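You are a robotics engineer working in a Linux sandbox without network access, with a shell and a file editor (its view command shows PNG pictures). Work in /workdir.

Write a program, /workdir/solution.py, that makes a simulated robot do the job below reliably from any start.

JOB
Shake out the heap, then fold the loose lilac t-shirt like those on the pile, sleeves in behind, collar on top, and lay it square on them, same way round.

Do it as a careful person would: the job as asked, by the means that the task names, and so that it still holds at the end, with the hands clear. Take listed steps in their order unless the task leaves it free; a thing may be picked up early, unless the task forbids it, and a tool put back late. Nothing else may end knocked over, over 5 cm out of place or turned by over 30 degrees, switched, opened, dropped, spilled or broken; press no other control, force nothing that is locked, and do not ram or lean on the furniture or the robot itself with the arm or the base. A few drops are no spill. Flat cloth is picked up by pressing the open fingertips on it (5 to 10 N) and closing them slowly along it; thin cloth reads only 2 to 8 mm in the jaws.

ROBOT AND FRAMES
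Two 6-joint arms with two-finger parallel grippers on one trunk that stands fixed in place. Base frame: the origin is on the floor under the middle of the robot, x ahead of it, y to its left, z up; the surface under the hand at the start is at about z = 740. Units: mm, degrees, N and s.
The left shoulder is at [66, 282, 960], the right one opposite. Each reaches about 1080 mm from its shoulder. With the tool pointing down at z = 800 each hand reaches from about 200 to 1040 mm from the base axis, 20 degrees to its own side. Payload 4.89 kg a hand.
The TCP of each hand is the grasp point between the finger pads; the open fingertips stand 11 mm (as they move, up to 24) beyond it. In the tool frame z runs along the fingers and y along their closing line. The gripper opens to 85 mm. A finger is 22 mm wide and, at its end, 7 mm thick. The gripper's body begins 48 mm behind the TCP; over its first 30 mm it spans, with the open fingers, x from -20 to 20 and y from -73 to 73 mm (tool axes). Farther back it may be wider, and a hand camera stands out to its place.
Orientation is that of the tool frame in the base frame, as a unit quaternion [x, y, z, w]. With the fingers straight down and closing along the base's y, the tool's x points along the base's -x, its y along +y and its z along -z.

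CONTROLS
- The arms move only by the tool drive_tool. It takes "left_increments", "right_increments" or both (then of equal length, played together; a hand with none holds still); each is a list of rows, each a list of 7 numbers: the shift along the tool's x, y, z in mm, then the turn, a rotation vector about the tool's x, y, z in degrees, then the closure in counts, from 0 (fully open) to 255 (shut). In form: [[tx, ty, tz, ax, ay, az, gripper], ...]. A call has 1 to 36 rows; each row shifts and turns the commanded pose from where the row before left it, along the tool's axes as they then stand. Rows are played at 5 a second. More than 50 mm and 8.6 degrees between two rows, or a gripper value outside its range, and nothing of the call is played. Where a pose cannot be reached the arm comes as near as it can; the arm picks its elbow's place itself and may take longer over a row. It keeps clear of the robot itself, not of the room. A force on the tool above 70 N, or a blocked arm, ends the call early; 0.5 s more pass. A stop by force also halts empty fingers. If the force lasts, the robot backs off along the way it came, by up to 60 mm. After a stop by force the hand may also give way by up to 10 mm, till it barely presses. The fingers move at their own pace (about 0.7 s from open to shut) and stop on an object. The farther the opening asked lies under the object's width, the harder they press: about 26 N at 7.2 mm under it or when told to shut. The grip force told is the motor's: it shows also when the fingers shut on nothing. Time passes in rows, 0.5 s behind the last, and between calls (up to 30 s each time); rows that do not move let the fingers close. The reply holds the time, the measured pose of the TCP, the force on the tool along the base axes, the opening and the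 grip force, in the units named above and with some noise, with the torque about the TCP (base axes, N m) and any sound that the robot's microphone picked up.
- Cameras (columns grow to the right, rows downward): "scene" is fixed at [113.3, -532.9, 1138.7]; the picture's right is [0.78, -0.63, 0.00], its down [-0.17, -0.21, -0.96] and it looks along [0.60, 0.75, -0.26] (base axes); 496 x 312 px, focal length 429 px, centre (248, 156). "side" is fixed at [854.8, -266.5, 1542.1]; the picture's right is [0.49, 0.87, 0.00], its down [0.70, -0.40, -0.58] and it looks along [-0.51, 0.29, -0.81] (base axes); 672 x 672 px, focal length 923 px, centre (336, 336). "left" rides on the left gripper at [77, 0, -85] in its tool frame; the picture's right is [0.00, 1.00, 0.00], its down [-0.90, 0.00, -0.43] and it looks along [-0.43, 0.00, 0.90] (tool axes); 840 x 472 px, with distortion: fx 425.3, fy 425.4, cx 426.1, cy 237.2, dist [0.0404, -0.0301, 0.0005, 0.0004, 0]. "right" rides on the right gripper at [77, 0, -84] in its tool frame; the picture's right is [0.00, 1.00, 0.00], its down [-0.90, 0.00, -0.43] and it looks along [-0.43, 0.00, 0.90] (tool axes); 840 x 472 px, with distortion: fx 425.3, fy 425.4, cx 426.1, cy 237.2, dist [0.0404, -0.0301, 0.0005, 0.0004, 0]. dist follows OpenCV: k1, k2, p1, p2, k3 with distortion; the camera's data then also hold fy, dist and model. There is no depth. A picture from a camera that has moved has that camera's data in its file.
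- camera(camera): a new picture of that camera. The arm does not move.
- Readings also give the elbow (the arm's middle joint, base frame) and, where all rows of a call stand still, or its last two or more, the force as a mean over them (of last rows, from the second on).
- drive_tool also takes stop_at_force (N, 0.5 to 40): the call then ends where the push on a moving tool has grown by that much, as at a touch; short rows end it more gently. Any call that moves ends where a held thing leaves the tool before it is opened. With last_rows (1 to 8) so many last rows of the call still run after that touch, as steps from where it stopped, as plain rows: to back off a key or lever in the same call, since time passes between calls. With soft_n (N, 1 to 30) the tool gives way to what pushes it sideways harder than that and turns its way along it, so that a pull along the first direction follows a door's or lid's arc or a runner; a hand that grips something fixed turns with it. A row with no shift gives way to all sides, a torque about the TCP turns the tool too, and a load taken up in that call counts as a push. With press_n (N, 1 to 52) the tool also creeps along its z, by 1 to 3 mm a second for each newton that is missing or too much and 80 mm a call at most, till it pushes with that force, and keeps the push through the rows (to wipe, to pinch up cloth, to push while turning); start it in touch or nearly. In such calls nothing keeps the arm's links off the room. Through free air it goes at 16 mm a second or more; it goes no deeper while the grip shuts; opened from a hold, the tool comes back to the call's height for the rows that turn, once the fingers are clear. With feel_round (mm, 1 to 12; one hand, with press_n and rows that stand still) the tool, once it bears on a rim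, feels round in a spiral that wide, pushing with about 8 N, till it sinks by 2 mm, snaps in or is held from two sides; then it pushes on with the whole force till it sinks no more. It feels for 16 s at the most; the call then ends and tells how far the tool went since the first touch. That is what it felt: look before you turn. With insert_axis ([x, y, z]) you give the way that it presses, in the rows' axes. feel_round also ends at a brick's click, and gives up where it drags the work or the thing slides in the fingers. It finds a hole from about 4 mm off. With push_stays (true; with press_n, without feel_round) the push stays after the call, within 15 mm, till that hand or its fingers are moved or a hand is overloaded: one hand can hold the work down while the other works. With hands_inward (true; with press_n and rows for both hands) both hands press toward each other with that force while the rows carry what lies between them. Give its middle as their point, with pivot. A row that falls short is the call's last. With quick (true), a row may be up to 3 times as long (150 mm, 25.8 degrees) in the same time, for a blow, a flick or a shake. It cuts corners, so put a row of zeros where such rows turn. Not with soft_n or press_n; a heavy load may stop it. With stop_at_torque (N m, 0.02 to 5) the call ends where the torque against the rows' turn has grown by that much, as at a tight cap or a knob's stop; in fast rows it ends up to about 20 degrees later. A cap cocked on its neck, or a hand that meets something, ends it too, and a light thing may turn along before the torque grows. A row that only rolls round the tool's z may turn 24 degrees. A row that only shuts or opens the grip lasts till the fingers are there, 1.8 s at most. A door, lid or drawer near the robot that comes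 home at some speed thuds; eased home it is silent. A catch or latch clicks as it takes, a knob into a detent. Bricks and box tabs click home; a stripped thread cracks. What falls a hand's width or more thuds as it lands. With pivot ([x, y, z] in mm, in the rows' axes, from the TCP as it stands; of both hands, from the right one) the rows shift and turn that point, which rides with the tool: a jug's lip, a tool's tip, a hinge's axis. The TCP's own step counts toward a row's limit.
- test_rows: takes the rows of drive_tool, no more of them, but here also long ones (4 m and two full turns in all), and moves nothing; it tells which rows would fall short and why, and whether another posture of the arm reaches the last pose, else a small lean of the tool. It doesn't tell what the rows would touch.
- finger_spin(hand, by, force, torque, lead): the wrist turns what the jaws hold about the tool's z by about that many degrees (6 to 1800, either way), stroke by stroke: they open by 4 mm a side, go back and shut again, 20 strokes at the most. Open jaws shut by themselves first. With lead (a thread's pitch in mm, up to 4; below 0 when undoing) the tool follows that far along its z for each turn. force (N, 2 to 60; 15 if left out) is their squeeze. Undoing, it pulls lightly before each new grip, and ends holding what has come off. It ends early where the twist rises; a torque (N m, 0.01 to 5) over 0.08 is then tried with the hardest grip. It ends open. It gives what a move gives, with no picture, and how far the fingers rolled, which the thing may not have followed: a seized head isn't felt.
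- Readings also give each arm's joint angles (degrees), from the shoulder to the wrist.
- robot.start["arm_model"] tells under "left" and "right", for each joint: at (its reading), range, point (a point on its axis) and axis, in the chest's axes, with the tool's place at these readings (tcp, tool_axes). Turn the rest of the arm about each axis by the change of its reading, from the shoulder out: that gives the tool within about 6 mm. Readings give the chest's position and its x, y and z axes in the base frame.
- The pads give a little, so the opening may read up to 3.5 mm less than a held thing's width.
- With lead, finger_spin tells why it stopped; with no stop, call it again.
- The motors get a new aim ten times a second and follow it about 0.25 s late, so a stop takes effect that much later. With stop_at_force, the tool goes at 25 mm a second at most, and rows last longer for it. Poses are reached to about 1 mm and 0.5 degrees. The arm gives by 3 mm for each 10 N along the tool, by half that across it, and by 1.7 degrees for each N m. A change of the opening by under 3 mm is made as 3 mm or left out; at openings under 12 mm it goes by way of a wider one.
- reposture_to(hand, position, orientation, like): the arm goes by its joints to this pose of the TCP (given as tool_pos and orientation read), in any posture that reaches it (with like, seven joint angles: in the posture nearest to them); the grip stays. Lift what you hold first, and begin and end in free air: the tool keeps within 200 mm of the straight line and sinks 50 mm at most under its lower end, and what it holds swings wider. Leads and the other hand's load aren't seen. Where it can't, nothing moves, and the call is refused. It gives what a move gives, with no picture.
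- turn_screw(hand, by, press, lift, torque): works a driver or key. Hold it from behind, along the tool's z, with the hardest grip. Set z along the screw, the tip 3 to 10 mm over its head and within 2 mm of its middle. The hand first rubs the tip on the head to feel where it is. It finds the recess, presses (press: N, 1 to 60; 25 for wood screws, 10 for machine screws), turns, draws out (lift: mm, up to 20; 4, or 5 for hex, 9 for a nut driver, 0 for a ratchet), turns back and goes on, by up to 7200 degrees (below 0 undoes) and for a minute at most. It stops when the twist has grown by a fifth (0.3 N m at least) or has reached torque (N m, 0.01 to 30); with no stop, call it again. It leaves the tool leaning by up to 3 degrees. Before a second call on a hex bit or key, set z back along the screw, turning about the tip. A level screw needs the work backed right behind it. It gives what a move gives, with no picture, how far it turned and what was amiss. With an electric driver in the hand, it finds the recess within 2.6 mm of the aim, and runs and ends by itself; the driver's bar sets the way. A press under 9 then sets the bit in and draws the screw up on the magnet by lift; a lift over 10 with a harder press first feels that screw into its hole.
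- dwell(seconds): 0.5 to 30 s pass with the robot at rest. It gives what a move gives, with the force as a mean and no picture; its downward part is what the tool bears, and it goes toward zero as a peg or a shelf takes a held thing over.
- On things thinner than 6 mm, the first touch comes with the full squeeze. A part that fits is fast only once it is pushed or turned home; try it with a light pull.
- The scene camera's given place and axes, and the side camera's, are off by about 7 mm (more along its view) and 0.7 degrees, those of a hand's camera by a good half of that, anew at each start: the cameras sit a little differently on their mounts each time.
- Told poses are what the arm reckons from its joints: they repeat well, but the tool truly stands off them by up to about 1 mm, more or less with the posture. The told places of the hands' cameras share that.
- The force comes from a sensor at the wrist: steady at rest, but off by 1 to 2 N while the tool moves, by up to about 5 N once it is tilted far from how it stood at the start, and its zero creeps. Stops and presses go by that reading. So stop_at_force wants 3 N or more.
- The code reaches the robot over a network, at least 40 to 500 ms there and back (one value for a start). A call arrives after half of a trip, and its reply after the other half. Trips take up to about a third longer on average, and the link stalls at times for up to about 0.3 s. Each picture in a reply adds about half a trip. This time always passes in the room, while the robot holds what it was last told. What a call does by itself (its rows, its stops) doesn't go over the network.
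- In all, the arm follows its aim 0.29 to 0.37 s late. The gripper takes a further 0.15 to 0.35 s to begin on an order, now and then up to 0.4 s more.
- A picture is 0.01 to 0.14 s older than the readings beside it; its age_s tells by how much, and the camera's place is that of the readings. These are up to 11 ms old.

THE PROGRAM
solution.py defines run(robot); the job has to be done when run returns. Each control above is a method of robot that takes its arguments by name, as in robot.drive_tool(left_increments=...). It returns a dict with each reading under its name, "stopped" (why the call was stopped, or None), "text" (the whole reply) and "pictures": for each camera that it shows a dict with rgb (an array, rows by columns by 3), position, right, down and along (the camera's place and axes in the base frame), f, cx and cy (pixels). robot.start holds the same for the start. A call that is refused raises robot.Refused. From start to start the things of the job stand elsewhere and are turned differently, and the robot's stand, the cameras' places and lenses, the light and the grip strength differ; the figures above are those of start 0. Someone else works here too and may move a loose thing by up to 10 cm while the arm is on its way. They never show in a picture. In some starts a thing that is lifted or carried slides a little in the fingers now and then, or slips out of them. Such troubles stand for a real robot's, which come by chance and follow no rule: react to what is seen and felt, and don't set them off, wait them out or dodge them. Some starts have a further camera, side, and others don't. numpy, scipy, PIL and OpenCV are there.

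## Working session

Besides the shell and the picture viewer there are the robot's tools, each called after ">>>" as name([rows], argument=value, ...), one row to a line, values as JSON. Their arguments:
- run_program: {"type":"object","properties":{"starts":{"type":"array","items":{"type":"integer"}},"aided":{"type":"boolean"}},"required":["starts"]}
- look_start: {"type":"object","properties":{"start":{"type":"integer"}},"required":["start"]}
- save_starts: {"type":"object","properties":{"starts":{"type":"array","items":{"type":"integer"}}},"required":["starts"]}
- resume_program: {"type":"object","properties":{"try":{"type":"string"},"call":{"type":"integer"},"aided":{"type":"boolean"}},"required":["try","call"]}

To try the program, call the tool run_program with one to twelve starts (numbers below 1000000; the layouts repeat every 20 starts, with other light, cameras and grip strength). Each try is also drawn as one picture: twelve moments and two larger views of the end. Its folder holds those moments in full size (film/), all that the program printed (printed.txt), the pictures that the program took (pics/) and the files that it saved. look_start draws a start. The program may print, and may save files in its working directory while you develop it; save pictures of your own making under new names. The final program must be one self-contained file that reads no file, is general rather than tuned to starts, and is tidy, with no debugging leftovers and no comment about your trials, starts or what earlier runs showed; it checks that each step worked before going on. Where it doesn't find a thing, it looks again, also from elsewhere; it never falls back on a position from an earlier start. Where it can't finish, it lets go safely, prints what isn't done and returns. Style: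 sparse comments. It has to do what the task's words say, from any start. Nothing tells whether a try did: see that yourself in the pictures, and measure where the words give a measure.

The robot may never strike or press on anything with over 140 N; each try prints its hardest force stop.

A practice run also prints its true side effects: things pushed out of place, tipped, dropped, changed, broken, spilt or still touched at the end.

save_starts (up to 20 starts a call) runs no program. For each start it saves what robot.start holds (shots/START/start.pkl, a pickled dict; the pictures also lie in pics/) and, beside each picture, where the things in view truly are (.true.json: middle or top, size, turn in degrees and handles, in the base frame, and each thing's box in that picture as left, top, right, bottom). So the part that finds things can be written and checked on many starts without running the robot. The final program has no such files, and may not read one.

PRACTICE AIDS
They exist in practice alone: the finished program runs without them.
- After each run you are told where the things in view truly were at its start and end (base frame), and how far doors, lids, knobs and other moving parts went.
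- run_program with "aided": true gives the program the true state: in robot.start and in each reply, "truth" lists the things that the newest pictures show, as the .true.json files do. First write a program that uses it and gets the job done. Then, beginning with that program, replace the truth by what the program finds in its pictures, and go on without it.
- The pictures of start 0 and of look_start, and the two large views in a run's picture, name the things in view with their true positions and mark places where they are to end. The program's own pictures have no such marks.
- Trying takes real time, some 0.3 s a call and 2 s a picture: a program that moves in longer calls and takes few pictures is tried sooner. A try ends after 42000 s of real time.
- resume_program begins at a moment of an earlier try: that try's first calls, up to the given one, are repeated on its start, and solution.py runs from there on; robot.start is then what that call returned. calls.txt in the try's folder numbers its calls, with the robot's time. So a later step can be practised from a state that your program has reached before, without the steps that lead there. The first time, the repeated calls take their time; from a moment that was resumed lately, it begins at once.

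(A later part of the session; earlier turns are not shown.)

>>> run_program(starts=[0,13,4,1,7,16], aided=true)

```text
start 0: the program ran to its end; ended at 193 s after 85 calls; force stops 0; side effects: none; picture: runs/011_start0/film.png
truly, at the start (base frame, mm): lilac t-shirt middle [500.0, 52.0, 784.0], its own corners (two of the hem, then the upper outer ends) [[406.0, 44.0, 744.0], [510.0, 71.0, 742.0], [419.0, -73.0, 752.0], [431.0, 112.0, 741.0]], the middle of its top edge [609.0, 21.0, 745.0], 12% lying open; folded lilac t-shirt middle [497.0, 445.0, 769.0], turned -93.0 degrees; folded lilac t-shirt middle [513.0, 444.0, 749.0], turned -96.0 degrees
truly, at the end (base frame, mm): lilac t-shirt middle [443.0, -225.0, 746.0], its own corners (two of the hem, then the upper outer ends) [[365.0, 168.0, 742.0], [659.0, -113.0, 755.0], [352.0, -549.0, 745.0], [673.0, -86.0, 741.0]], the middle of its top edge [541.0, -439.0, 742.0], 54% lying open
46.8 grip 1 F [0. 0.1 7.2] r [ 342. -537. 738.] gap 46.8 grip 1 F [-0.8 2.2 6.5]
37 t79 r3880 pinched | l [726. -43. 742.] gap 4.4 grip 8 F [ 0.7 -0.3 7. ] r [ 341. -537. 740.] gap 4.4 grip 8 F [-0.8 1.7 6.6]
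39 t84 r4140 taut 635 0.4
40 t86 r4200 taut 667 0.7
41 t87 r4255 taut 699 1.8
47 t100 r5101 survey | truth [[841, -37, 742], [843, -509, 744], [331, -631, 766], [369, 47, 747]] neck [458.0, -315.0, 759.0] open 0.76 top 783.0
47 t100 r5101 corners [(331 -636 62) (441 -578 114) (839 -502 106) (844 -35 84) (449 0 109) (353 66 62)] 1
49 t104 r5113 shift left [ 4. -4.]
50 t104 r5116 shift right [ 2. -6.]
52 t109 r5315 pressed {l:0 r:0.2} | l [834. -53. 742.] gap 46.4 grip 1 F [-0.9 1.1 6.5] r [ 827. -494. 750.] gap 46.4 grip 0 F [ 0. 0.5 -0.3]
53 t111 r5464 pressed {l:0 r:0.2} | l [834. -53. 742.] gap 46.4 grip 1 F [-1.3 1.1 7.5] r [ 827. -494. 740.] gap 46.8 grip 1 F [-0.2 2. 8.4]
54 t114 r5704 pinched | l [834. -53. 743.] gap 2.4 grip 26 F [-0.2 -1.5 7. ] r [ 827. -494. 743.] gap 3.6 grip 26 F [-1.9 1.8 6.8]
56 t119 r5990 taut 432 0.7
57 t121 r6043 taut 464 0.8
58 t122 r6113 taut 496 4.5
59 t125 r6254 hem hold 470 | truth [[841, -37, 742], [843, -509, 744], [331, -631, 766], [369, 47, 747]] neck [458.0, -315.0, 759.0] open 0.76 top 783.0
64 t136 r6842 survey | truth [[806, 362, 742], [976, -61, 751], [443, -267, 742], [397, 212, 751]] neck [324.0, -64.0, 742.0] open 0.8 top 778.0
64 t136 r6842 flat [312.2 -94.8] 18.5 629 0.0218 [-30. 167. 249. 306. 286. 248. 218. 208. 212. 208. 188.] [ -70. -238. -255. -238. -221. -218. -215. -208. -201. -195. -186.]
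64 t136 r6842 corners [(472 -320 108) (832 270 118) (732 315 47) (385 251 127)] 0
64 t136 r6842 tip [ 468. -320.]
67 t143 r6936 pressed {r:-0.1} | r [ 470. -297. 739.] gap 56.8 grip 1 F [-0.7 1.3 5.5]
68 t148 r7238 pinched | r [ 470. -297. 744.] gap 6.4 grip 8 F [2. 1.4 7.8]
72 t162 r7876 trail [516.1 -52.5] 781 | truth [[550, -63, 742], [606, -280, 753], [510, -552, 1034], [512, -328, 744]] neck [572.0, -531.0, 816.0] open 0.21 top 1075.0
75 t169 r8189 pressed {l:-1} | l [512. -74. 740.] gap 46.4 grip 2 F [ 0.6 -0.1 8.9] r [ 528. -539. 1050.] gap 6.0 grip 8 F [-0.1 0.8 -1.3]
76 t171 r8337 pinched | l [513. -74. 743.] gap 4.0 grip 26 F [0.3 0.8 8.5] r [ 528. -539. 1050.] gap 6.0 grip 7 F [-0.1 0.8 -1.3]
78 t176 r8827 taut 722 1.7
79 t178 r8907 taut 754 4.15
85 t192 r9259 survey | truth [[365, 168, 742], [659, -113, 755], [352, -549, 745], [673, -86, 741]] neck [541.0, -439.0, 742.0] open 0.54 top 785.0
QUIT

start 13: the simulator could not run this start; take another

start 4: the program ran to its end; ended at 212 s after 96 calls; force stops 1, the hardest at 70 N; side effects: none; picture: runs/011_start4/film.png
truly, at the start (base frame, mm): lilac t-shirt middle [500.0, 53.0, 784.0], its own corners (two of the hem, then the upper outer ends) [[406.0, 45.0, 744.0], [510.0, 71.0, 742.0], [419.0, -73.0, 752.0], [431.0, 112.0, 741.0]], the middle of its top edge [609.0, 21.0, 745.0], 12% lying open; folded lilac t-shirt middle [520.0, 510.0, 769.0], turned -90.0 degrees; folded lilac t-shirt middle [537.0, 514.0, 749.0], turned -92.0 degrees
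truly, at the end (base frame, mm): lilac t-shirt middle [460.0, -97.0, 748.0], its own corners (two of the hem, then the upper outer ends) [[684.0, -85.0, 742.0], [326.0, -319.0, 750.0], [656.0, -326.0, 741.0], [352.0, 286.0, 748.0]], the middle of its top edge [607.0, 43.0, 742.0], 50% lying open
0 r3746 pinched | l [712. -37. 743.] gap 4.9 grip 5 F [ 0.4 -0.3 2.1] r [ 342. -534. 740.] gap 4.9 grip 3 F [-0.3 0.5 0.4]
40 t85 r4082 taut 631 0.15
41 t87 r4175 taut 663 0.75
42 t89 r4231 taut 695 1.75
   STOP 43 stopped in row 3 (left hand): the held thing left the tool; the commanded pose is now the measured one
43 t90 r4289 setback the shirt slipped out of the fingers | l [ 550. 294. 1510.] gap 0.0 grip 26 F [-1.8 -2.2 0.9] r [ 550. -434. 1510.] gap 3.1 grip 33 F [ 0.1 2.3 -0.9]
48 t98 r4917 survey | truth [[498, -233, 742], [712, -75, 742], [410, -102, 741], [699, -110, 741]] neck [636.0, -61.0, 807.0] open 0.2 top 828.0
48 t98 r4917 corners [(412 -105 82) (485 -112 136) (498 -222 90) (555 -283 119) (655 -209 121) (697 -128 129) (737 -24 131) (723 46 126) (352 -37 78)] 0
48 t98 r4917 tip [352. -36.]
51 t104 r5156 pressed {r:-0.3} | r [376. -43. 737.] gap 56.3 grip 0 F [-0.3 0.8 0.1]
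52 t106 r5331 pressed {r:-0.3} | r [376. -42. 735.] gap 56.7 grip 1 F [-0.3 -0.4 6.2]
53 t108 r5596 pinched | r [376. -44. 740.] gap 5.9 grip 26 F [-1.6 -3.6 8.8]
57 t122 r6597 trail [ 495.5 -199.9] 635 | truth [[530, -318, 741], [593, -401, 741], [550, -550, 1031], [484, -211, 741]] neck [621.0, -424.0, 775.0] open 0.16 top 1085.0
63 t135 r7106 pressed {r:-0.3} | r [ 499. -219. 741.] gap 52.8 grip 1 F [-0.1 -0.1 4.1]
64 t138 r7290 pinched | r [ 500. -219. 744.] gap 5.9 grip 25 F [2.3 0.4 9.3]
68 t151 r7932 trail [ 495.7 -167.7] 668 | truth [[553, -247, 750], [515, -166, 755], [457, -334, 741], [537, -533, 1047]] neck [528.0, -581.0, 826.0] open 0.19 top 1077.0
74 t164 r8303 pressed {r:-0.9} | r [ 494. -187. 741.] gap 52.8 grip 2 F [-0.1 -2. 8.1]
75 t167 r8635 pinched | r [ 494. -187. 746.] gap 4.5 grip 33 F [ 1.5 -0.1 7.5]
79 t179 r9132 trail [ 535.9 -249.1] 584 | truth [[538, -331, 756], [561, -540, 1039], [480, -448, 773], [522, -267, 742]] neck [448.0, -303.0, 754.0] open 0.17 top 1066.0
82 t184 r9309 pressed {l:-0.2} | l [ 535. -270. 739.] gap 46.9 grip 2 F [-0.8 0.5 7.9] r [ 531. -540. 1050.] gap 3.8 grip 32 F [ 0.5 0.5 -0.9]
83 t187 r9382 pinched | l [ 535. -270. 742.] gap 3.8 grip 33 F [ 1.1 -1. 8.8] r [ 531. -540. 1050.] gap 3.8 grip 32 F [ 0.6 0.6 -0.8]
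85 t192 r9564 taut 526 0.5
86 t193 r9612 taut 558 0.45
87 t195 r9653 taut 590 0.5
88 t196 r9684 taut 622 0.9
89 t198 r9733 taut 654 1.3
90 t199 r9782 taut 686 3.7
96 t212 r10254 survey | truth [[684, -85, 742], [326, -319, 750], [656, -326, 741], [352, 286, 748]] neck [607.0, 43.0, 742.0] open 0.5 top 779.0
QUIT

start 1: the simulator could not run this start; take another

start 7: the program ran to its end; ended at 189 s after 83 calls; force stops 0; side effects: none; picture: runs/011_start7/film.png
truly, at the start (base frame, mm): lilac t-shirt middle [566.0, 57.0, 784.0], its own corners (two of the hem, then the upper outer ends) [[660.0, 65.0, 744.0], [556.0, 39.0, 742.0], [647.0, 183.0, 752.0], [635.0, -2.0, 741.0]], the middle of its top edge [457.0, 89.0, 745.0], 12% lying open; folded lilac t-shirt middle [581.0, 535.0, 769.0], turned -88.0 degrees; folded lilac t-shirt middle [597.0, 542.0, 749.0], turned -90.0 degrees
truly, at the end (base frame, mm): lilac t-shirt middle [639.0, -19.0, 744.0], its own corners (two of the hem, then the upper outer ends) [[986.0, -267.0, 743.0], [987.0, 219.0, 742.0], [425.0, 239.0, 741.0], [435.0, -282.0, 741.0]], the middle of its top edge [328.0, -13.0, 742.0], 93% lying open
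75 r3023 pinched | r [363. 234. 741.] gap 3.9 grip 28 F [-1.2 0. 8.6]
36 t89 r3895 trail [606.3 -8.8] 825 | truth [[605, -528, 1062], [608, -436, 741], [604, -6, 763], [583, -295, 749]] neck [552.0, -217.0, 742.0] open 0.26 top 1080.0
39 t95 r4216 pressed {l:0.3} | l [597. -27. 738.] gap 46.7 grip 1 F [ 1.2 -0.5 8.3] r [ 581. -540. 1052.] gap 3.7 grip 28 F [-0.2 0.6 0.5]
40 t98 r4347 pinched | l [597. -28. 741.] gap 6.0 grip 16 F [-0.1 -0.5 8.2] r [ 581. -540. 1052.] gap 3.7 grip 28 F [-0.4 0.5 0.5]
42 t104 r4904 taut 722 1.55
43 t105 r5066 taut 754 3.4
49 t118 r5950 survey | truth [[336, -553, 743], [650, -218, 746], [384, 253, 756], [747, -276, 741]] neck [633.0, 77.0, 742.0] open 0.59 top 771.0
49 t118 r5950 corners [(336 -548 53) (626 -324 124) (751 -303 101) (688 32 124) (592 138 132) (376 256 64)] 0
51 t122 r5961 shift left [0. 2.]
52 t122 r5963 shift right [0. 0.]
54 t127 r6124 pressed {l:-0.3 r:0.4} | l [376. 238. 738.] gap 47.1 grip 1 F [ 1.3 -1.7 7.5] r [ 737. -291. 740.] gap 46.5 grip 1 F [-0.3 0.6 7.4]
55 t129 r6282 pinched | l [376. 238. 741.] gap 5.3 grip 18 F [ 2.2 -0.8 7.9] r [ 737. -291. 743.] gap 3.7 grip 29 F [ 0.1 -1.3 6.2]
57 t134 r6608 taut 646 -0.2
58 t135 r6692 taut 678 0.55
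59 t137 r6772 taut 710 1.9
65 t150 r7356 survey | truth [[870, -468, 742], [826, 11, 742], [363, 102, 765], [386, -572, 747]] neck [486.0, -215.0, 746.0] open 0.73 top 770.0
65 t150 r7356 corners [(376 -598 46) (465 -523 116) (867 -464 92) (826 7 105) (357 111 69)] 1
67 t154 r7366 shift left [-2. 2.]
68 t154 r7369 shift right [ 0. -6.]
70 t158 r7457 pressed {l:0 r:0.1} | l [812. -6. 739.] gap 46.5 grip 2 F [-0.3 0.6 7.9] r [ 852. -457. 756.] gap 46.0 grip 0 F [0.1 0.1 0.1]
71 t160 r7546 pressed {l:0 r:0.1} | l [812. -6. 739.] gap 46.5 grip 2 F [-0.6 0.1 7.1] r [ 852. -457. 743.] gap 46.0 grip 0 F [ 0.3 -0.2 1.1]
72 t162 r7681 pressed {l:0 r:0.1} | l [812. -6. 739.] gap 46.5 grip 1 F [-0.8 0.1 6.6] r [ 852. -457. 740.] gap 46.5 grip 1 F [-0.4 -0.2 7.6]
73 t164 r7784 pinched | l [812. -6. 741.] gap 3.7 grip 28 F [ 1.1 -1.3 6.6] r [ 852. -457. 743.] gap 3.7 grip 28 F [-1.2 -0.2 8. ]
75 t170 r8002 taut 432 1.25
76 t171 r8059 taut 464 1.45
77 t173 r8108 taut 496 4.95
78 t176 r8212 hem hold 470 | truth [[870, -468, 742], [826, 11, 742], [363, 102, 765], [386, -572, 747]] neck [486.0, -215.0, 746.0] open 0.73 top 770.0
83 t188 r8877 survey | truth [[986, -267, 743], [987, 219, 742], [425, 239, 741], [435, -282, 741]] neck [328.0, -13.0, 742.0] open 0.93 top 763.0
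QUIT

start 16: the program ran to its end; ended at 212 s after 103 calls; force stops 0; side effects: none; picture: runs/011_start16/film.png
truly, at the start (base frame, mm): lilac t-shirt middle [666.0, 57.0, 784.0], its own corners (two of the hem, then the upper outer ends) [[760.0, 65.0, 744.0], [656.0, 39.0, 742.0], [747.0, 183.0, 752.0], [735.0, -2.0, 741.0]], the middle of its top edge [557.0, 89.0, 745.0], 12% lying open; folded lilac t-shirt middle [711.0, 471.0, 769.0], turned -82.0 degrees; folded lilac t-shirt middle [725.0, 486.0, 749.0], turned -84.0 degrees
truly, at the end (base frame, mm): lilac t-shirt middle [660.0, -299.0, 751.0], its own corners (two of the hem, then the upper outer ends) [[648.0, -71.0, 745.0], [658.0, 6.0, 742.0], [978.0, -246.0, 751.0], [492.0, -580.0, 751.0]], the middle of its top edge [735.0, -516.0, 742.0], 65% lying open
he other arm); the commanded pose is now the measured one
68 t140 r6716 setback an arm could not make its move | l [1043. 212. 864.] gap 42.0 grip 0 F [-0.6 -1.1 -0.5] r [539. 237. 807.] gap 41.7 grip 0 F [-1.2 0. 0.9]
72 t142 r6726 survey | truth [[1106, 202, 744], [1105, -253, 753], [546, -292, 741], [542, 235, 741]] neck [443.0, -32.0, 742.0] open 0.93 top 763.0
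72 t142 r6726 corners [(582 114 132) (711 257 129) (566 294 117) (502 193 111)] 0
72 t142 r6726 tip [500. 194.]
75 t147 r6737 pressed {r:0.7} | l [1043. 212. 870.] gap 46.1 grip 0 F [-0.1 -0.8 -1.1] r [542. 239. 803.] gap 55.6 grip 0 F [-1.2 0.5 1.2]
76 t149 r6741 pressed {r:0.7} | l [1043. 212. 870.] gap 46.1 grip 0 F [ 0.2 -0.7 -0.8] r [544. 242. 797.] gap 55.6 grip 0 F [-0.8 0.1 1.8]
77 t152 r6747 pressed {r:0.7} | l [1043. 212. 870.] gap 46.1 grip 0 F [ 0.4 -1.1 -0.9] r [548. 245. 788.] gap 55.6 grip 0 F [-0.8 0.7 1.6]
78 t154 r6753 pressed {r:0.7} | l [1043. 212. 870.] gap 46.1 grip 0 F [ 0.2 -1. -0.8] r [551. 249. 780.] gap 55.6 grip 0 F [-0.7 0.1 1.7]
79 t156 r6757 pinched | l [1043. 212. 870.] gap 46.1 grip 0 F [ 0.1 -0.8 -0.8] r [551. 249. 780.] gap 0.0 grip 20 F [-0.7 0.4 1.8]
82 t160 r6767 pressed {r:0.8} | l [1043. 212. 870.] gap 46.1 grip 0 F [ 0. -0.8 -1.3] r [554. 251. 775.] gap 56.4 grip 0 F [-0.1 0.3 1.9]
83 t162 r6772 pressed {r:0.8} | l [1043. 212. 870.] gap 46.1 grip 0 F [ 0.2 -0.7 -1. ] r [557. 254. 769.] gap 56.4 grip 0 F [-1.1 -0.4 1. ]
84 t165 r6786 pressed {r:0.8} | l [1043. 212. 870.] gap 46.1 grip 0 F [ 0.2 -1.2 -0.7] r [560. 257. 760.] gap 56.4 grip 0 F [-0.9 0.1 1.6]
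85 t167 r6883 pressed {r:0.8} | l [1043. 212. 870.] gap 46.1 grip 0 F [ 0.3 -0.9 -1. ] r [564. 261. 751.] gap 56.4 grip 0 F [-1. 0.1 1.6]
86 t170 r7023 pinched | l [1043. 212. 870.] gap 46.1 grip 0 F [ 0.1 -1. -1. ] r [565. 262. 750.] gap 4.8 grip 27 F [-0.8 -0.8 7. ]
90 t184 r7691 trail [ 785.2 -137.6] 708 | truth [[639, -282, 746], [789, -140, 742], [679, -210, 747], [662, -554, 1043]] neck [590.0, -485.0, 787.0] open 0.21 top 1072.0
93 t189 r7939 pressed {l:0.2} | l [ 786. -158. 746.] gap 46.4 grip 1 F [-1. 0.8 7.5] r [ 687. -539. 1050.] gap 4.4 grip 27 F [0.7 0.3 0.6]
94 t192 r8050 pinched | l [ 786. -159. 745.] gap 2.4 grip 27 F [-2. 0.2 8.2] r [ 687. -539. 1050.] gap 4.4 grip 26 F [0.6 0.3 0.5]
96 t198 r8296 taut 650 1.15
97 t199 r8414 taut 682 2.5
103 t212 r9037 survey | truth [[648, -71, 745], [658, 6, 742], [978, -246, 751], [492, -580, 751]] neck [735.0, -516.0, 742.0] open 0.65 top 786.0
QUIT
```

```bash
cd /workdir/runs; ls -d 011*; for s in 0 4 7 16; do echo == $s; cat 011_start$s/printed.txt | cut -c1-250; done
```

```text
011_start0
011_start1
011_start13
011_start16
011_start4
011_start7
== 0
key 9085 {'longer': 10, 'grip_opening': 85, 'grip_inset': 42, 'drop': 18, 'final_sweep': 18}
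6 t4 r17 survey | truth [[406, 44, 744], [510, 71, 742], [419, -73, 752], [431, 112, 741]] neck [609.0, 21.0, 745.0] open 0.12 top 884.0
6 t4 r17 corners [(429 -87 104) (585 -37 112) (648 115 112) (579 173 123) (408 126 136) (402 40 120)] 0
6 t4 r17 tip [432. -90.]
9 t10 r141 pressed {r:-0.4} | r [444. -68. 739.] gap 56.4 grip 0 F [-0.7 0.7 4.3]
10 t16 r414 pinched | r [445. -68. 743.] gap 7.2 grip 11 F [0.1 0.4 9. ]
14 t29 r999 trail [ 630.1 -109.7] 736 | truth [[636, -112, 742], [550, -329, 764], [514, -546, 1064], [473, -310, 745]] neck [542.0, -415.0, 794.0] open 0.18 top 1077.0
17 t35 r1296 pressed {l:-1} | l [ 631. -131. 740.] gap 46.8 grip 1 F [-0.8 0.5 7.4] r [ 529. -540. 1052.] gap 6.8 grip 11 F [ 0.7 0.7 -0.5]
18 t38 r1421 pinched | l [ 631. -131. 743.] gap 4.4 grip 26 F [ 0.7 -0.1 7. ] r [ 529. -540. 1052.] gap 6.8 grip 11 F [ 0.5 1. -0.5]
20 t44 r1966 taut 678 0.6
21 t46 r2077 taut 710 1.3
22 t47 r2190 taut 742 1.65
23 t49 r2276 taut 774 2.45
29 t61 r2989 survey | truth [[337, 226, 755], [570, -76, 742], [329, -541, 756], [735, -50, 741]] neck [606.0, -392.0, 742.0] open 0.61 top 772.0
29 t61 r2989 corners [(338 -555 61) (559 -454 125) (672 -347 132) (735 -25 113) (335 241 61) (312 -415 134)] 0
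31 t65 r2999 shift left [ 4. -4.]
32 t65 r3001 shift right [ 2. -2.]
34 t69 r3137 pressed {l:0.1 r:0.3} | l [727. -43. 740.] gap 46.8 grip 1 F [ 1.2 -0.2 7.6] r [ 341. -538. 754.] gap 46.4 grip 0 F [-0.4 0.5 0.5]
35 t71 r3259 pressed {l:0.1 r:0.3} | l [727. -43. 740.] gap 46.8 grip 1 F [ 1.2 -0.1 7.7] r [ 341. -537. 743.] gap 46.4 grip 0 F [0.6 0.4 0.1]
36 t73 r3426 pressed {l:0.1 r:0.3} | l [727. -43. 740.] gap 46.8 grip 1 F [0. 0.1 7.2] r [ 342. -537. 738.] gap 46.8 grip 1 F [-0.8 2.2 6.5]
37 t79 r3880 pinched | l [726. -43. 742.] gap 4.4 grip 8 F [ 0.7 -0.3 7. ] r [ 341. -537. 740.] gap 4.4 grip 8 F [-0.8 1.7 6.6]
39 t84 r4140 taut 635 0.4
40 t86 r4200 taut 667 0.7
41 t87 r4255 taut 699 1.8
47 t100 r5101 survey | truth [[841, -37, 742], [843, -509, 744], [331, -631, 766], [369, 47, 747]] neck [458.0, -315.0, 759.0] open 0.76 top 783.0
47 t100 r5101 corners [(331 -636 62) (441 -578 114) (839 -502 106) (844 -35 84) (449 0 109) (353 66 62)] 1
49 t104 r5113 shift left [ 4. -4.]
50 t104 r5116 shift right [ 2. -6.]
52 t109 r5315 pressed {l:0 r:0.2} | l [834. -53. 742.] gap 46.4 grip 1 F [-0.9 1.1 6.5] r [ 827. -494. 750.] gap 46.4 grip 0 F [ 0. 0.5 -0.3]
53 t111 r5464 pressed {l:0 r:0.2} | l [834. -53. 742.] gap 46.4 grip 1 F [-1.3 1.1 7.5] r [ 827. -494. 740.] gap 46.8 grip 1 F [-0.2 2. 8.4]
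54 t114 r5704 pinched | l [834. -53. 743.] gap 2.4 grip 26 F [-0.2 -1.5 7. ] r [ 827. -494. 743.] gap 3.6 grip 26 F [-1.9 1.8 6.8]
56 t119 r5990 taut 432 0.7
57 t121 r6043 taut 464 0.8
58 t122 r6113 taut 496 4.5
59 t125 r6254 hem hold 470 | truth [[841, -37, 742], [843, -509, 744], [331, -631, 766], [369, 47, 747]] neck [458.0, -315.0, 759.0] open 0.76 top 783.0
64 t136 r6842 survey | truth [[806, 362, 742], [976, -61, 751], [443, -267, 742], [397, 212, 751]] neck [324.0, -64.0, 742.0] open 0.8 top 778.0
64 t136 r6842 flat [312.2 -94.8] 18.5 629 0.0218 [-30. 167. 249. 306. 286. 248. 218. 208. 212. 208. 188.] [ -70. -238. -255. -238. -221. -218. -215. -208. -201. -195. -186.]
64 t136 r6842 corners [(472 -320 108) (832 270 118) (732 315 47) (385 251 127)] 0
64 t136 r6842 tip [ 468. -320.]
67 t143 r6936 pressed {r:-0.1} | r [ 470. -297. 739.] gap 56.8 grip 1 F [-0.7 1.3 5.5]
68 t148 r7238 pinched | r [ 470. -297. 744.] gap 6.4 grip 8 F [2. 1.4 7.8]
72 t162 r7876 trail [516.1 -52.5] 781 | truth [[550, -63, 742], [606, -280, 753], [510, -552, 1034], [512, -328, 744]] neck [572.0, -531.0, 816.0] open 0.21 top 1075.0
75 t169 r8189 pressed {l:-1} | l [512. -74. 740.] gap 46.4 grip 2 F [ 0.6 -0.1 8.9] r [ 528. -539. 1050.] gap 6.0 grip 8 F [-0.1 0.8 -1.3]
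76 t171 r8337 pinched | l [513. -74. 743.] gap 4.0 grip 26 F [0.3 0.8 8.5] r [ 528. -539. 1050.] gap 6.0 grip 7 F [-0.1 0.8 -1.3]
78 t176 r8827 taut 722 1.7
79 t178 r8907 taut 754 4.15
85 t192 r9259 survey | truth [[365, 168, 742], [659, -113, 755], [352, -549, 745], [673, -86, 741]] neck [541.0, -439.0, 742.0] open 0.54 top 785.0
QUIT
== 4
key 10153 {'longer': 10, 'grip_kind': 'side', 'grip_inset': 68, 'grip_opening': 50, 'drop': 25, 'final_sweep': 18, 'flip_sweep': 0}
6 t6 r21 survey | truth [[406, 45, 744], [510, 71, 742], [419, -73, 752], [431, 112, 741]] neck [609.0, 21.0, 745.0] open 0.12 top 884.0
6 t6 r21 corners [(404 42 118) (433 -84 103) (587 -32 116) (652 118 112) (581 178 124) (409 127 137)] 0
6 t6 r21 tip [430. -82.]
9 t12 r142 pressed {r:0.1} | r [445. -63. 738.] gap 56.3 grip 0 F [0. 0.8 2.7]
10 t14 r225 pressed {r:0.1} | r [445. -63. 738.] gap 56.7 grip 2 F [0.2 1.2 7.2]
11 t18 r401 pinched | r [446. -62. 742.] gap 6.3 grip 20 F [ 2.3 -0.2 8.9]
15 t33 r1052 trail [563.2 -69.3] 765 | truth [[569, -72, 756], [525, -327, 761], [508, -542, 1066], [515, -297, 746]] neck [492.0, -508.0, 771.0] open 0.2 top 1076.0
18 t40 r1323 pressed {l:-0.1} | l [563. -89. 739.] gap 46.9 grip 2 F [-0.6 0.4 9.8] r [ 530. -539. 1051.] gap 5.2 grip 33 F [ 0.3 0.3 -0.8]
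19 t42 r1434 pinched | l [563. -90. 741.] gap 4.5 grip 33 F [-0.5 0.7 8.3] r [ 530. -539. 1051.] gap 5.2 grip 33 F [ 0.1 -0.1 -0.8]
21 t48 r1998 taut 707 0
22 t50 r2103 taut 739 0.2
23 t51 r2206 taut 771 1.55
24 t52 r2296 taut 790 2.45
30 t66 r3174 survey | truth [[340, 259, 753], [590, -76, 743], [326, -543, 761], [716, -41, 741]] neck [598.0, -380.0, 742.0] open 0.6 top 775.0
30 t66 r3174 corners [(344 -551 74) (563 -444 134) (659 -332 134) (729 -17 122) (633 18 128) (338 265 48) (302 -425 132)] 0
32 t70 r3184 shift left [-2. -8.]
33 t70 r3186 shift right [-4. -2.]
35 t73 r3303 pressed {l:0.1 r:-0.3} | l [712. -37. 740.] gap 46.5 grip 1 F [ 0.2 -0.7 7.8] r [ 342. -534. 753.] gap 46.5 grip 0 F [ 0.5 0.3 -0.1]
36 t75 r3427 pressed {l:0.1 r:-0.3} | l [712. -38. 740.] gap 46.5 grip 2 F [-0.7 0.6 7.5] r [ 341. -534. 740.] gap 46.5 grip 0 F [0.5 0.6 0. ]
37 t78 r3607 pressed {l:0.1 r:-0.3} | l [712. -37. 740.] gap 46.5 grip 1 F [-0.4 -0.3 5.6] r [ 341. -534. 737.] gap 46.5 grip 1 F [0.3 1.3 7. ]
   STOP 38 stopped in row 1 (right hand): the force on the tool passed its limit at 70 N (the readings are from after the stop); the commanded pose is now the measured one
38 t80 r3746 pinched | l [712. -37. 743.] gap 4.9 grip 5 F [ 0.4 -0.3 2.1] r [ 342. -534. 740.] gap 4.9 grip 3 F [-0.3 0.5 0.4]
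40 t85 r4082 taut 631 0.15
41 t87 r4175 taut 663 0.75
42 t89 r4231 taut 695 1.75
   STOP 43 stopped in row 3 (left hand): the held thing left the tool; the commanded pose is now the measured one
43 t90 r4289 setback the shirt slipped out of the fingers | l [ 550. 294. 1510.] gap 0.0 grip 26 F [-1.8 -2.2 0.9] r [ 550. -434. 1510.] gap 3.1 grip 33 F [ 0.1 2.3 -0.9]
48 t98 r4917 survey | truth [[498, -233, 742], [712, -75, 742], [410, -102, 741], [699, -110, 741]] neck [636.0, -61.0, 807.0] open 0.2 top 828.0
48 t98 r4917 corners [(412 -105 82) (485 -112 136) (498 -222 90) (555 -283 119) (655 -209 121) (697 -128 129) (737 -24 131) (723 46 126) (352 -37 78)] 0
48 t98 r4917 tip [352. -36.]
51 t104 r5156 pressed {r:-0.3} | r [376. -43. 737.] gap 56.3 grip 0 F [-0.3 0.8 0.1]
52 t106 r5331 pressed {r:-0.3} | r [376. -42. 735.] gap 56.7 grip 1 F [-0.3 -0.4 6.2]
53 t108 r5596 pinched | r [376. -44. 740.] gap 5.9 grip 26 F [-1.6 -3.6 8.8]
57 t122 r6597 trail [ 495.5 -199.9] 635 | truth [[530, -318, 741], [593, -401, 741], [550, -550, 1031], [484, -211, 741]] neck [621.0, -424.0, 775.0] open 0.16 top 1085.0
63 t135 r7106 pressed {r:-0.3} | r [ 499. -219. 741.] gap 52.8 grip 1 F [-0.1 -0.1 4.1]
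64 t138 r7290 pinched | r [ 500. -219. 744.] gap 5.9 grip 25 F [2.3 0.4 9.3]
68 t151 r7932 trail [ 495.7 -167.7] 668 | truth [[553, -247, 750], [515, -166, 755], [457, -334, 741], [537, -533, 1047]] neck [528.0, -581.0, 826.0] open 0.19 top 1077.0
74 t164 r8303 pressed {r:-0.9} | r [ 494. -187. 741.] gap 52.8 grip 2 F [-0.1 -2. 8.1]
75 t167 r8635 pinched | r [ 494. -187. 746.] gap 4.5 grip 33 F [ 1.5 -0.1 7.5]
79 t179 r9132 trail [ 535.9 -249.1] 584 | truth [[538, -331, 756], [561, -540, 1039], [480, -448, 773], [522, -267, 742]] neck [448.0, -303.0, 754.0] open 0.17 top 1066.0
82 t184 r9309 pressed {l:-0.2} | l [ 535. -270. 739.] gap 46.9 grip 2 F [-0.8 0.5 7.9] r [ 531. -540. 1050.] gap 3.8 grip 32 F [ 0.5 0.5 -0.9]
83 t187 r9382 pinched | l [ 535. -270. 742.] gap 3.8 grip 33 F [ 1.1 -1. 8.8] r [ 531. -540. 1050.] gap 3.8 grip 32 F [ 0.6 0.6 -0.8]
85 t192 r9564 taut 526 0.5
86 t193 r9612 taut 558 0.45
87 t195 r9653 taut 590 0.5
88 t196 r9684 taut 622 0.9
89 t198 r9733 taut 654 1.3
90 t199 r9782 taut 686 3.7
96 t212 r10254 survey | truth [[684, -85, 742], [326, -319, 750], [656, -326, 741], [352, 286, 748]] neck [607.0, 43.0, 742.0] open 0.5 top 779.0
QUIT
== 7
key 9015 {'longer': 10, 'grip_opening': 85, 'grip_inset': 42, 'drop': 45, 'final_sweep': 24}
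6 t6 r22 survey | truth [[660, 65, 744], [556, 39, 742], [647, 183, 752], [635, -2, 741]] neck [457.0, 89.0, 745.0] open 0.12 top 884.0
6 t6 r22 corners [(460 50 137) (531 -35 129) (693 13 120) (641 192 105) (479 150 106)] 0
6 t6 r22 tip [634. 200.]
9 t14 r168 pressed {r:0.1} | r [622. 180. 739.] gap 56.8 grip 1 F [-0.3 -1. 7.6]
10 t19 r444 pinched | r [622. 181. 743.] gap 6.9 grip 15 F [0.4 1. 8.2]
14 t33 r1060 trail [523.5 -21. ] 815 | truth [[525, -18, 756], [580, -342, 741], [600, -532, 1059], [582, -224, 741]] neck [567.0, -547.0, 764.0] open 0.22 top 1077.0
17 t39 r1348 pressed {l:0.5} | l [525. -42. 738.] gap 47.1 grip 2 F [-1. 0.1 9.3] r [ 582. -539. 1051.] gap 6.4 grip 15 F [ 0. -0.1 -0.7]
18 t42 r1481 pinched | l [525. -43. 740.] gap 4.4 grip 27 F [ 0.7 -1.2 7.4] r [ 582. -539. 1051.] gap 6.4 grip 14 F [-0.3 -0.3 -0.9]
20 t48 r2074 taut 722 1
21 t50 r2180 taut 754 2.55
27 t63 r2840 survey | truth [[358, 261, 747], [636, -87, 742], [301, -536, 766], [738, -38, 741]] neck [619.0, -387.0, 742.0] open 0.61 top 779.0
27 t63 r2840 corners [(576 -453 131) (685 -346 128) (748 -18 118) (639 5 124) (355 254 55)] 0
27 t63 r2840 tip [356. 256.]
30 t70 r2857 pressed {r:0.5} | r [363. 234. 736.] gap 56.4 grip 0 F [ 0.2 -0.5 1.6]
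31 t72 r2862 pressed {r:0.5} | r [363. 234. 736.] gap 57.3 grip 2 F [-0.7 -2.5 9.3]
32 t75 r3023 pinched | r [363. 234. 741.] gap 3.9 grip 28 F [-1.2 0. 8.6]
36 t89 r3895 trail [606.3 -8.8] 825 | truth [[605, -528, 1062], [608, -436, 741], [604, -6, 763], [583, -295, 749]] neck [552.0, -217.0, 742.0] open 0.26 top 1080.0
39 t95 r4216 pressed {l:0.3} | l [597. -27. 738.] gap 46.7 grip 1 F [ 1.2 -0.5 8.3] r [ 581. -540. 1052.] gap 3.7 grip 28 F [-0.2 0.6 0.5]
40 t98 r4347 pinched | l [597. -28. 741.] gap 6.0 grip 16 F [-0.1 -0.5 8.2] r [ 581. -540. 1052.] gap 3.7 grip 28 F [-0.4 0.5 0.5]
42 t104 r4904 taut 722 1.55
43 t105 r5066 taut 754 3.4
49 t118 r5950 survey | truth [[336, -553, 743], [650, -218, 746], [384, 253, 756], [747, -276, 741]] neck [633.0, 77.0, 742.0] open 0.59 top 771.0
49 t118 r5950 corners [(336 -548 53) (626 -324 124) (751 -303 101) (688 32 124) (592 138 132) (376 256 64)] 0
51 t122 r5961 shift left [0. 2.]
52 t122 r5963 shift right [0. 0.]
54 t127 r6124 pressed {l:-0.3 r:0.4} | l [376. 238. 738.] gap 47.1 grip 1 F [ 1.3 -1.7 7.5] r [ 737. -291. 740.] gap 46.5 grip 1 F [-0.3 0.6 7.4]
55 t129 r6282 pinched | l [376. 238. 741.] gap 5.3 grip 18 F [ 2.2 -0.8 7.9] r [ 737. -291. 743.] gap 3.7 grip 29 F [ 0.1 -1.3 6.2]
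57 t134 r6608 taut 646 -0.2
58 t135 r6692 taut 678 0.55
59 t137 r6772 taut 710 1.9
65 t150 r7356 survey | truth [[870, -468, 742], [826, 11, 742], [363, 102, 765], [386, -572, 747]] neck [486.0, -215.0, 746.0] open 0.73 top 770.0
65 t150 r7356 corners [(376 -598 46) (465 -523 116) (867 -464 92) (826 7 105) (357 111 69)] 1
67 t154 r7366 shift left [-2. 2.]
68 t154 r7369 shift right [ 0. -6.]
70 t158 r7457 pressed {l:0 r:0.1} | l [812. -6. 739.] gap 46.5 grip 2 F [-0.3 0.6 7.9] r [ 852. -457. 756.] gap 46.0 grip 0 F [0.1 0.1 0.1]
71 t160 r7546 pressed {l:0 r:0.1} | l [812. -6. 739.] gap 46.5 grip 2 F [-0.6 0.1 7.1] r [ 852. -457. 743.] gap 46.0 grip 0 F [ 0.3 -0.2 1.1]
72 t162 r7681 pressed {l:0 r:0.1} | l [812. -6. 739.] gap 46.5 grip 1 F [-0.8 0.1 6.6] r [ 852. -457. 740.] gap 46.5 grip 1 F [-0.4 -0.2 7.6]
73 t164 r7784 pinched | l [812. -6. 741.] gap 3.7 grip 28 F [ 1.1 -1.3 6.6] r [ 852. -457. 743.] gap 3.7 grip 28 F [-1.2 -0.2 8. ]
75 t170 r8002 taut 432 1.25
76 t171 r8059 taut 464 1.45
77 t173 r8108 taut 496 4.95
78 t176 r8212 hem hold 470 | truth [[870, -468, 742], [826, 11, 742], [363, 102, 765], [386, -572, 747]] neck [486.0, -215.0, 746.0] open 0.73 top 770.0
83 t188 r8877 survey | truth [[986, -267, 743], [987, 219, 742], [425, 239, 741], [435, -282, 741]] neck [328.0, -13.0, 742.0] open 0.93 top 763.0
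QUIT
== 16
key 9270 {'longer': 0, 'grip_kind': 'side', 'grip_inset': 52, 'grip_opening': 60, 'drop': 25, 'final_sweep': 18}
6 t6 r21 survey | truth [[760, 65, 744], [656, 39, 742], [747, 183, 752], [735, -2, 741]] neck [557.0, 89.0, 745.0] open 0.12 top 884.0
6 t6 r21 corners [(569 50 138) (639 -30 131) (802 19 120) (743 203 105) (586 155 108)] 0
6 t6 r21 tip [728. 198.]
9 t12 r174 pressed {r:0.4} | r [722. 178. 740.] gap 57.1 grip 2 F [-1.7 -0.1 8.6]
10 t18 r452 pinched | r [722. 178. 745.] gap 6.8 grip 15 F [-0.3 0.8 7.5]
14 t32 r1058 trail [617.6 -62.4] 776 | truth [[623, -55, 750], [685, -329, 747], [703, -532, 1056], [706, -265, 741]] neck [677.0, -556.0, 762.0] open 0.21 top 1077.0
17 t38 r1354 pressed {l:0.7} | l [617. -83. 741.] gap 46.8 grip 2 F [-0.2 0.3 6.8] r [ 688. -538. 1051.] gap 6.0 grip 13 F [ 0.2 0.2 -0.6]
18 t44 r1853 pinched | l [617. -83. 744.] gap 6.5 grip 12 F [ 0.5 -0.3 8.4] r [ 688. -538. 1051.] gap 6.0 grip 13 F [ 0.5 0. -0.3]
20 t50 r2307 taut 718 1.5
21 t51 r2389 taut 750 3.85
27 t64 r3134 survey | truth [[490, 260, 751], [749, -73, 747], [478, -525, 756], [826, 7, 741]] neck [713.0, -343.0, 742.0] open 0.55 top 778.0
27 t64 r3134 corners [(497 -534 66) (683 -408 130) (784 -293 127) (838 33 116) (715 57 113) (490 266 88) (445 -397 133)] 0
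29 t67 r3142 shift left [-8. -6.]
30 t67 r3146 shift right [-2. 0.]
32 t70 r3270 pressed {l:0.2 r:0.2} | l [816. 15. 741.] gap 46.8 grip 1 F [-1.3 0.1 7.1] r [ 489. -517. 756.] gap 46.4 grip 0 F [-0.2 0.5 1.4]
33 t72 r3391 pressed {l:0.2 r:0.2} | l [816. 15. 741.] gap 46.8 grip 1 F [-1.1 0.1 7. ] r [ 489. -518. 750.] gap 46.4 grip 0 F [0.3 0.2 1. ]
34 t75 r3565 pressed {l:0.2 r:0.2} | l [816. 15. 741.] gap 46.8 grip 1 F [-0.6 0. 6.7] r [ 489. -517. 738.] gap 46.8 grip 1 F [0.1 1. 8.7]
35 t77 r3745 pinched | l [815. 15. 743.] gap 3.2 grip 27 F [-1.6 0.3 8.4] r [ 489. -517. 741.] gap 3.2 grip 26 F [-2.4 2. 7.3]
37 t82 r4081 taut 635 0.2
38 t84 r4141 taut 667 0.45
39 t85 r4200 taut 699 1.3
40 t86 r4259 taut 731 4
46 t100 r5029 survey | truth [[954, 28, 742], [949, -449, 742], [464, -575, 767], [499, 117, 746]] neck [563.0, -245.0, 754.0] open 0.76 top 770.0
46 t100 r5029 corners [(465 -586 74) (564 -506 115) (951 -441 109) (966 27 83) (577 69 109) (483 138 65)] 1
48 t103 r5038 shift left [-8. -4.]
49 t103 r5040 shift right [-8. 0.]
51 t108 r5143 pressed {l:-0.2 r:0.2} | l [949. 8. 743.] gap 47.3 grip 2 F [-1.6 -1.1 7.4] r [ 931. -425. 757.] gap 46.1 grip 0 F [0.5 0.7 0.7]
52 t110 r5263 pressed {l:-0.2 r:0.2} | l [949. 8. 743.] gap 47.3 grip 1 F [-2.5 -0.6 7.7] r [ 931. -425. 748.] gap 46.1 grip 0 F [0.4 0.4 0.6]
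53 t112 r5436 pressed {l:-0.2 r:0.2} | l [949. 8. 743.] gap 47.3 grip 2 F [-1.5 -0.9 7.4] r [ 931. -424. 740.] gap 46.8 grip 1 F [ 0.1 -0.2 6.3]
54 t114 r5672 pinched | l [949. 8. 746.] gap 3.2 grip 27 F [ 0. -1.7 8.4] r [ 932. -424. 743.] gap 3.6 grip 26 F [-0.5 0. 7.3]
56 t120 r5999 taut 432 2.1
57 t123 r6144 hem hold 406 | truth [[954, 28, 742], [949, -449, 742], [464, -575, 767], [499, 117, 746]] neck [563.0, -245.0, 754.0] open 0.76 top 770.0
62 t134 r6699 survey | truth [[1106, 202, 744], [1105, -253, 753], [546, -292, 741], [542, 235, 741]] neck [443.0, -32.0, 742.0] open 0.93 top 763.0
62 t134 r6699 flat [434.9 -25.9] 0.764 672 0.0223 [ 73. 194. 299. 297. 278. 245. 242. 241. 241. 240. 241. 242.] [ -87. -222. -313. -299. -288. -243. -242. -241. -242. -240. -241. -242.]
64 t138 r6708 shift left [-8. -6.]
65 t138 r6710 shift right [ 6. 14.]
   STOP 66 stopped in row 1 (left hand): the arm was blocked (arm near the other arm); the commanded pose is now the measured one
   STOP 67 stopped in row 1 (left hand): the arm was blocked (arm near the other arm); the commanded pose is now the measured one
   STOP 68 stopped in row 1 (left hand): the arm was blocked (arm near the other arm); the commanded pose is now the measured one
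68 t140 r6716 setback an arm could not make its move | l [1043. 212. 864.] gap 42.0 grip 0 F [-0.6 -1.1 -0.5] r [539. 237. 807.] gap 41.7 grip 0 F [-1.2 0. 0.9]
72 t142 r6726 survey | truth [[1106, 202, 744], [1105, -253, 753], [546, -292, 741], [542, 235, 741]] neck [443.0, -32.0, 742.0] open 0.93 top 763.0
72 t142 r6726 corners [(582 114 132) (711 257 129) (566 294 117) (502 193 111)] 0
72 t142 r6726 tip [500. 194.]
75 t147 r6737 pressed {r:0.7} | l [1043. 212. 870.] gap 46.1 grip 0 F [-0.1 -0.8 -1.1] r [542. 239. 803.] gap 55.6 grip 0 F [-1.2 0.5 1.2]
76 t149 r6741 pressed {r:0.7} | l [1043. 212. 870.] gap 46.1 grip 0 F [ 0.2 -0.7 -0.8] r [544. 242. 797.] gap 55.6 grip 0 F [-0.8 0.1 1.8]
77 t152 r6747 pressed {r:0.7} | l [1043. 212. 870.] gap 46.1 grip 0 F [ 0.4 -1.1 -0.9] r [548. 245. 788.] gap 55.6 grip 0 F [-0.8 0.7 1.6]
78 t154 r6753 pressed {r:0.7} | l [1043. 212. 870.] gap 46.1 grip 0 F [ 0.2 -1. -0.8] r [551. 249. 780.] gap 55.6 grip 0 F [-0.7 0.1 1.7]
79 t156 r6757 pinched | l [1043. 212. 870.] gap 46.1 grip 0 F [ 0.1 -0.8 -0.8] r [551. 249. 780.] gap 0.0 grip 20 F [-0.7 0.4 1.8]
82 t160 r6767 pressed {r:0.8} | l [1043. 212. 870.] gap 46.1 grip 0 F [ 0. -0.8 -1.3] r [554. 251. 775.] gap 56.4 grip 0 F [-0.1 0.3 1.9]
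83 t162 r6772 pressed {r:0.8} | l [1043. 212. 870.] gap 46.1 grip 0 F [ 0.2 -0.7 -1. ] r [557. 254. 769.] gap 56.4 grip 0 F [-1.1 -0.4 1. ]
84 t165 r6786 pressed {r:0.8} | l [1043. 212. 870.] gap 46.1 grip 0 F [ 0.2 -1.2 -0.7] r [560. 257. 760.] gap 56.4 grip 0 F [-0.9 0.1 1.6]
85 t167 r6883 pressed {r:0.8} | l [1043. 212. 870.] gap 46.1 grip 0 F [ 0.3 -0.9 -1. ] r [564. 261. 751.] gap 56.4 grip 0 F [-1. 0.1 1.6]
86 t170 r7023 pinched | l [1043. 212. 870.] gap 46.1 grip 0 F [ 0.1 -1. -1. ] r [565. 262. 750.] gap 4.8 grip 27 F [-0.8 -0.8 7. ]
90 t184 r7691 trail [ 785.2 -137.6] 708 | truth [[639, -282, 746], [789, -140, 742], [679, -210, 747], [662, -554, 1043]] neck [590.0, -485.0, 787.0] open 0.21 top 1072.0
93 t189 r7939 pressed {l:0.2} | l [ 786. -158. 746.] gap 46.4 grip 1 F [-1. 0.8 7.5] r [ 687. -539. 1050.] gap 4.4 grip 27 F [0.7 0.3 0.6]
94 t192 r8050 pinched | l [ 786. -159. 745.] gap 2.4 grip 27 F [-2. 0.2 8.2] r [ 687. -539. 1050.] gap 4.4 grip 26 F [0.6 0.3 0.5]
96 t198 r8296 taut 650 1.15
97 t199 r8414 taut 682 2.5
103 t212 r9037 survey | truth [[648, -71, 745], [658, 6, 742], [978, -246, 751], [492, -580, 751]] neck [735.0, -516.0, 742.0] open 0.65 top 786.0
QUIT
```

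```bash
cd /workdir/runs; for s in 1 13; do echo == $s; ls 011_start$s 011_start$s/pics | tr '\n' ' '; echo; tail -12 011_start$s/printed.txt | cut -c1-220; tail -3 011_start$s/calls.txt; done; echo; sed -n 55,66p 011_start0/calls.txt; echo; sed -n 60,76p 011_start16/calls.txt; ls 011_start0/pics/*.png | sed 's/.*\///' | tr '\n' ' '; grep -rn "out of reach" /workdir/runs/*/printed.txt | head -5 | cut -c1-300
```

```text
== 1
011_start1: pics printed.txt solution.py  011_start1/pics: 000_left.json 000_left.png 000_right.json 000_right.png 000_scene.json 000_scene.png 000_side.json 000_side.png 002_left.json 002_left.png 003_right.json 003_right.png 006_left.json 006_left.png 007_right.json 007_right.png 020_left.json 020_left.png 
key 8165 {'longer': 0, 'grip_opening': 72, 'grip_inset': 34, 'drop': 45, 'final_sweep': 18, 'flip_sweep': 0}
6 t6 r24 survey | truth [[406, 44, 744], [510, 71, 742], [419, -73, 752], [431, 112, 741]] neck [609.0, 21.0, 745.0] open 0.12 top 884.0
6 t6 r24 corners [(426 -92 102) (581 -45 112) (642 104 113) (572 163 123) (408 115 136) (402 33 123)] 0
6 t6 r24 tip [438. -94.]
9 t13 r150 pressed {r:0.5} | r [449. -71. 739.] gap 56.6 grip 0 F [-0.1 0.2 2.2]
10 t15 r244 pressed {r:0.5} | r [449. -71. 738.] gap 56.6 grip 2 F [-1.4 -0.7 8.4]
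11 t21 r516 pinched | r [449. -71. 742.] gap 5.9 grip 20 F [0.7 1.3 8.4]
15 t36 r1234 trail [613.5 -91.3] 750 | truth [[617, -92, 742], [500, -332, 766], [517, -546, 1049], [514, -311, 741]] neck [494.0, -453.0, 784.0] open 0.19 top 1079.0
18 t43 r1606 pressed {l:0.1} | l [ 617. -113. 741.] gap 46.8 grip 2 F [-1.1 1.3 8.1] r [ 530. -541. 1050.] gap 5.9 grip 20 F [-0.5 -0.2 -0.7]
== 13
011_start13: pics printed.txt solution.py  011_start13/pics: 000_left.json 000_left.png 000_right.json 000_right.png 000_scene.json 000_scene.png 000_side.json 000_side.png 002_left.json 002_left.png 003_right.json 003_right.png 005_left.json 005_left.png 006_right.json 006_right.png 020_left.json 020_left.png 
key 8114 {'longer': 0, 'grip_opening': 60, 'grip_inset': 30, 'drop': 45, 'final_sweep': 24}
6 t4 r18 survey | truth [[406, 44, 744], [510, 71, 742], [419, -73, 752], [431, 112, 741]] neck [609.0, 21.0, 745.0] open 0.12 top 884.0
6 t4 r18 corners [(404 30 118) (433 -96 104) (587 -44 114) (649 105 112) (580 163 123) (410 116 137)] 0
6 t4 r18 tip [444. -90.]
9 t10 r141 pressed {r:0.2} | r [456. -69. 742.] gap 56.2 grip 0 F [ 0.3 -0.2 1.2]
10 t13 r227 pressed {r:0.2} | r [457. -69. 738.] gap 56.6 grip 1 F [-0.5 -0.3 7.5]
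11 t18 r506 pinched | r [457. -68. 743.] gap 7.2 grip 14 F [-1. 0.6 8.2]
15 t32 r1168 trail [ 631.3 -128.8] 718 | truth [[630, -130, 742], [587, -330, 775], [509, -537, 1048], [523, -292, 746]] neck [474.0, -460.0, 795.0] open 0.18 top 1079.0
18 t38 r1469 pressed {l:-1.2} | l [ 629. -150. 740.] gap 46.7 grip 2 F [-1. 1.6 8.2] r [ 529. -538. 1051.] gap 6.8 grip 12 F [-0.2 0. -0.4]

55 117.7 s drive_tool
56 119.1 s drive_tool
57 120.6 s drive_tool
58 122.0 s drive_tool
59 125.2 s drive_tool
60 132.2 s drive_tool
61 133.8 s drive_tool
62 136.5 s drive_tool
63 136.6 s camera
64 137.0 s camera
65 139.4 s drive_tool
66 141.0 s drive_tool

60 134.3 s drive_tool
61 134.4 s camera
62 134.6 s camera
63 137.6 s drive_tool
64 137.7 s camera
65 137.9 s camera
66 138.8 s drive_tool
67 139.5 s drive_tool
68 140.2 s drive_tool
69 141.6 s drive_tool
70 142.5 s drive_tool
71 142.6 s camera
72 142.9 s camera
73 144.7 s drive_tool
74 145.7 s drive_tool
75 147.3 s drive_tool
76 149.2 s drive_tool
000_left.png 000_right.png 000_scene.png 000_side.png 002_left.png 003_right.png 005_left.png 006_right.png 018_left.png 036_left.png 037_right.png 040_left.png 041_right.png 060_left.png 061_right.png 064_left.png 065_right.png 082_left.png 083_right.png 094_left.png 109_left.png 110_right.png /workdir/runs/002_start0/printed.txt:11:left hand out of reach, approached as far as the arm can: row 9 (row 9: joint 3 at its end (1 is at the shoulder); short by 16.0 mm and 1.0 degrees)
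/workdir/runs/002_start0/printed.txt:20:right hand out of reach, approached as far as the arm can: row 9 (row 9: joint 3 at its end (1 is at the shoulder); short by 29.0 mm and 2.0 degrees)
/workdir/runs/005_start4/printed.txt:31:laid t 80.7 real 2451 L [309. 301. 807.] 4.5 [-0.3 -4.3 -0.2] R [ 318. -440.  810.] 3.1 [ 0.5  4.5 -0.9] None ["right hand out of reach, approached as far as the arm can: row 16 (row 16: the arm would meet the robot's body; short by 11.0 mm and 2.0 degrees)"]
/workdir/runs/005_start4/printed.txt:41:laid t 115.6 real 3237 L [307. 273. 808.] 4.5 [ 0.6 -3.7  0.1] R [ 319. -392.  809.] 3.8 [ 0.7  3.6 -0.4] None ["right hand out of reach, approached as far as the arm can: row 16 (row 16: the arm would meet the robot's body; short by 10.0 mm and 1.0 degrees)"]
/workdir/runs/005_start4/printed.txt:53:laid t 154.9 real 3897 L [ 874.  176. 1589.] 3.5 [-4.1 -8.1  2.1] R [ 898. -296. 1592.] 3.5 [0.4 8.6 0.8] None ['left hand out of reach, approached as far as the arm can: row 6 (row 6: joint 3 at its end (1 is at the shoulder); short by 26.0 mm and 1.0 degreestail: cannot open '011_start1/calls.txt' for reading: No such file or directory
tail: cannot open '011_start13/calls.txt' for reading: No such file or directory
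```

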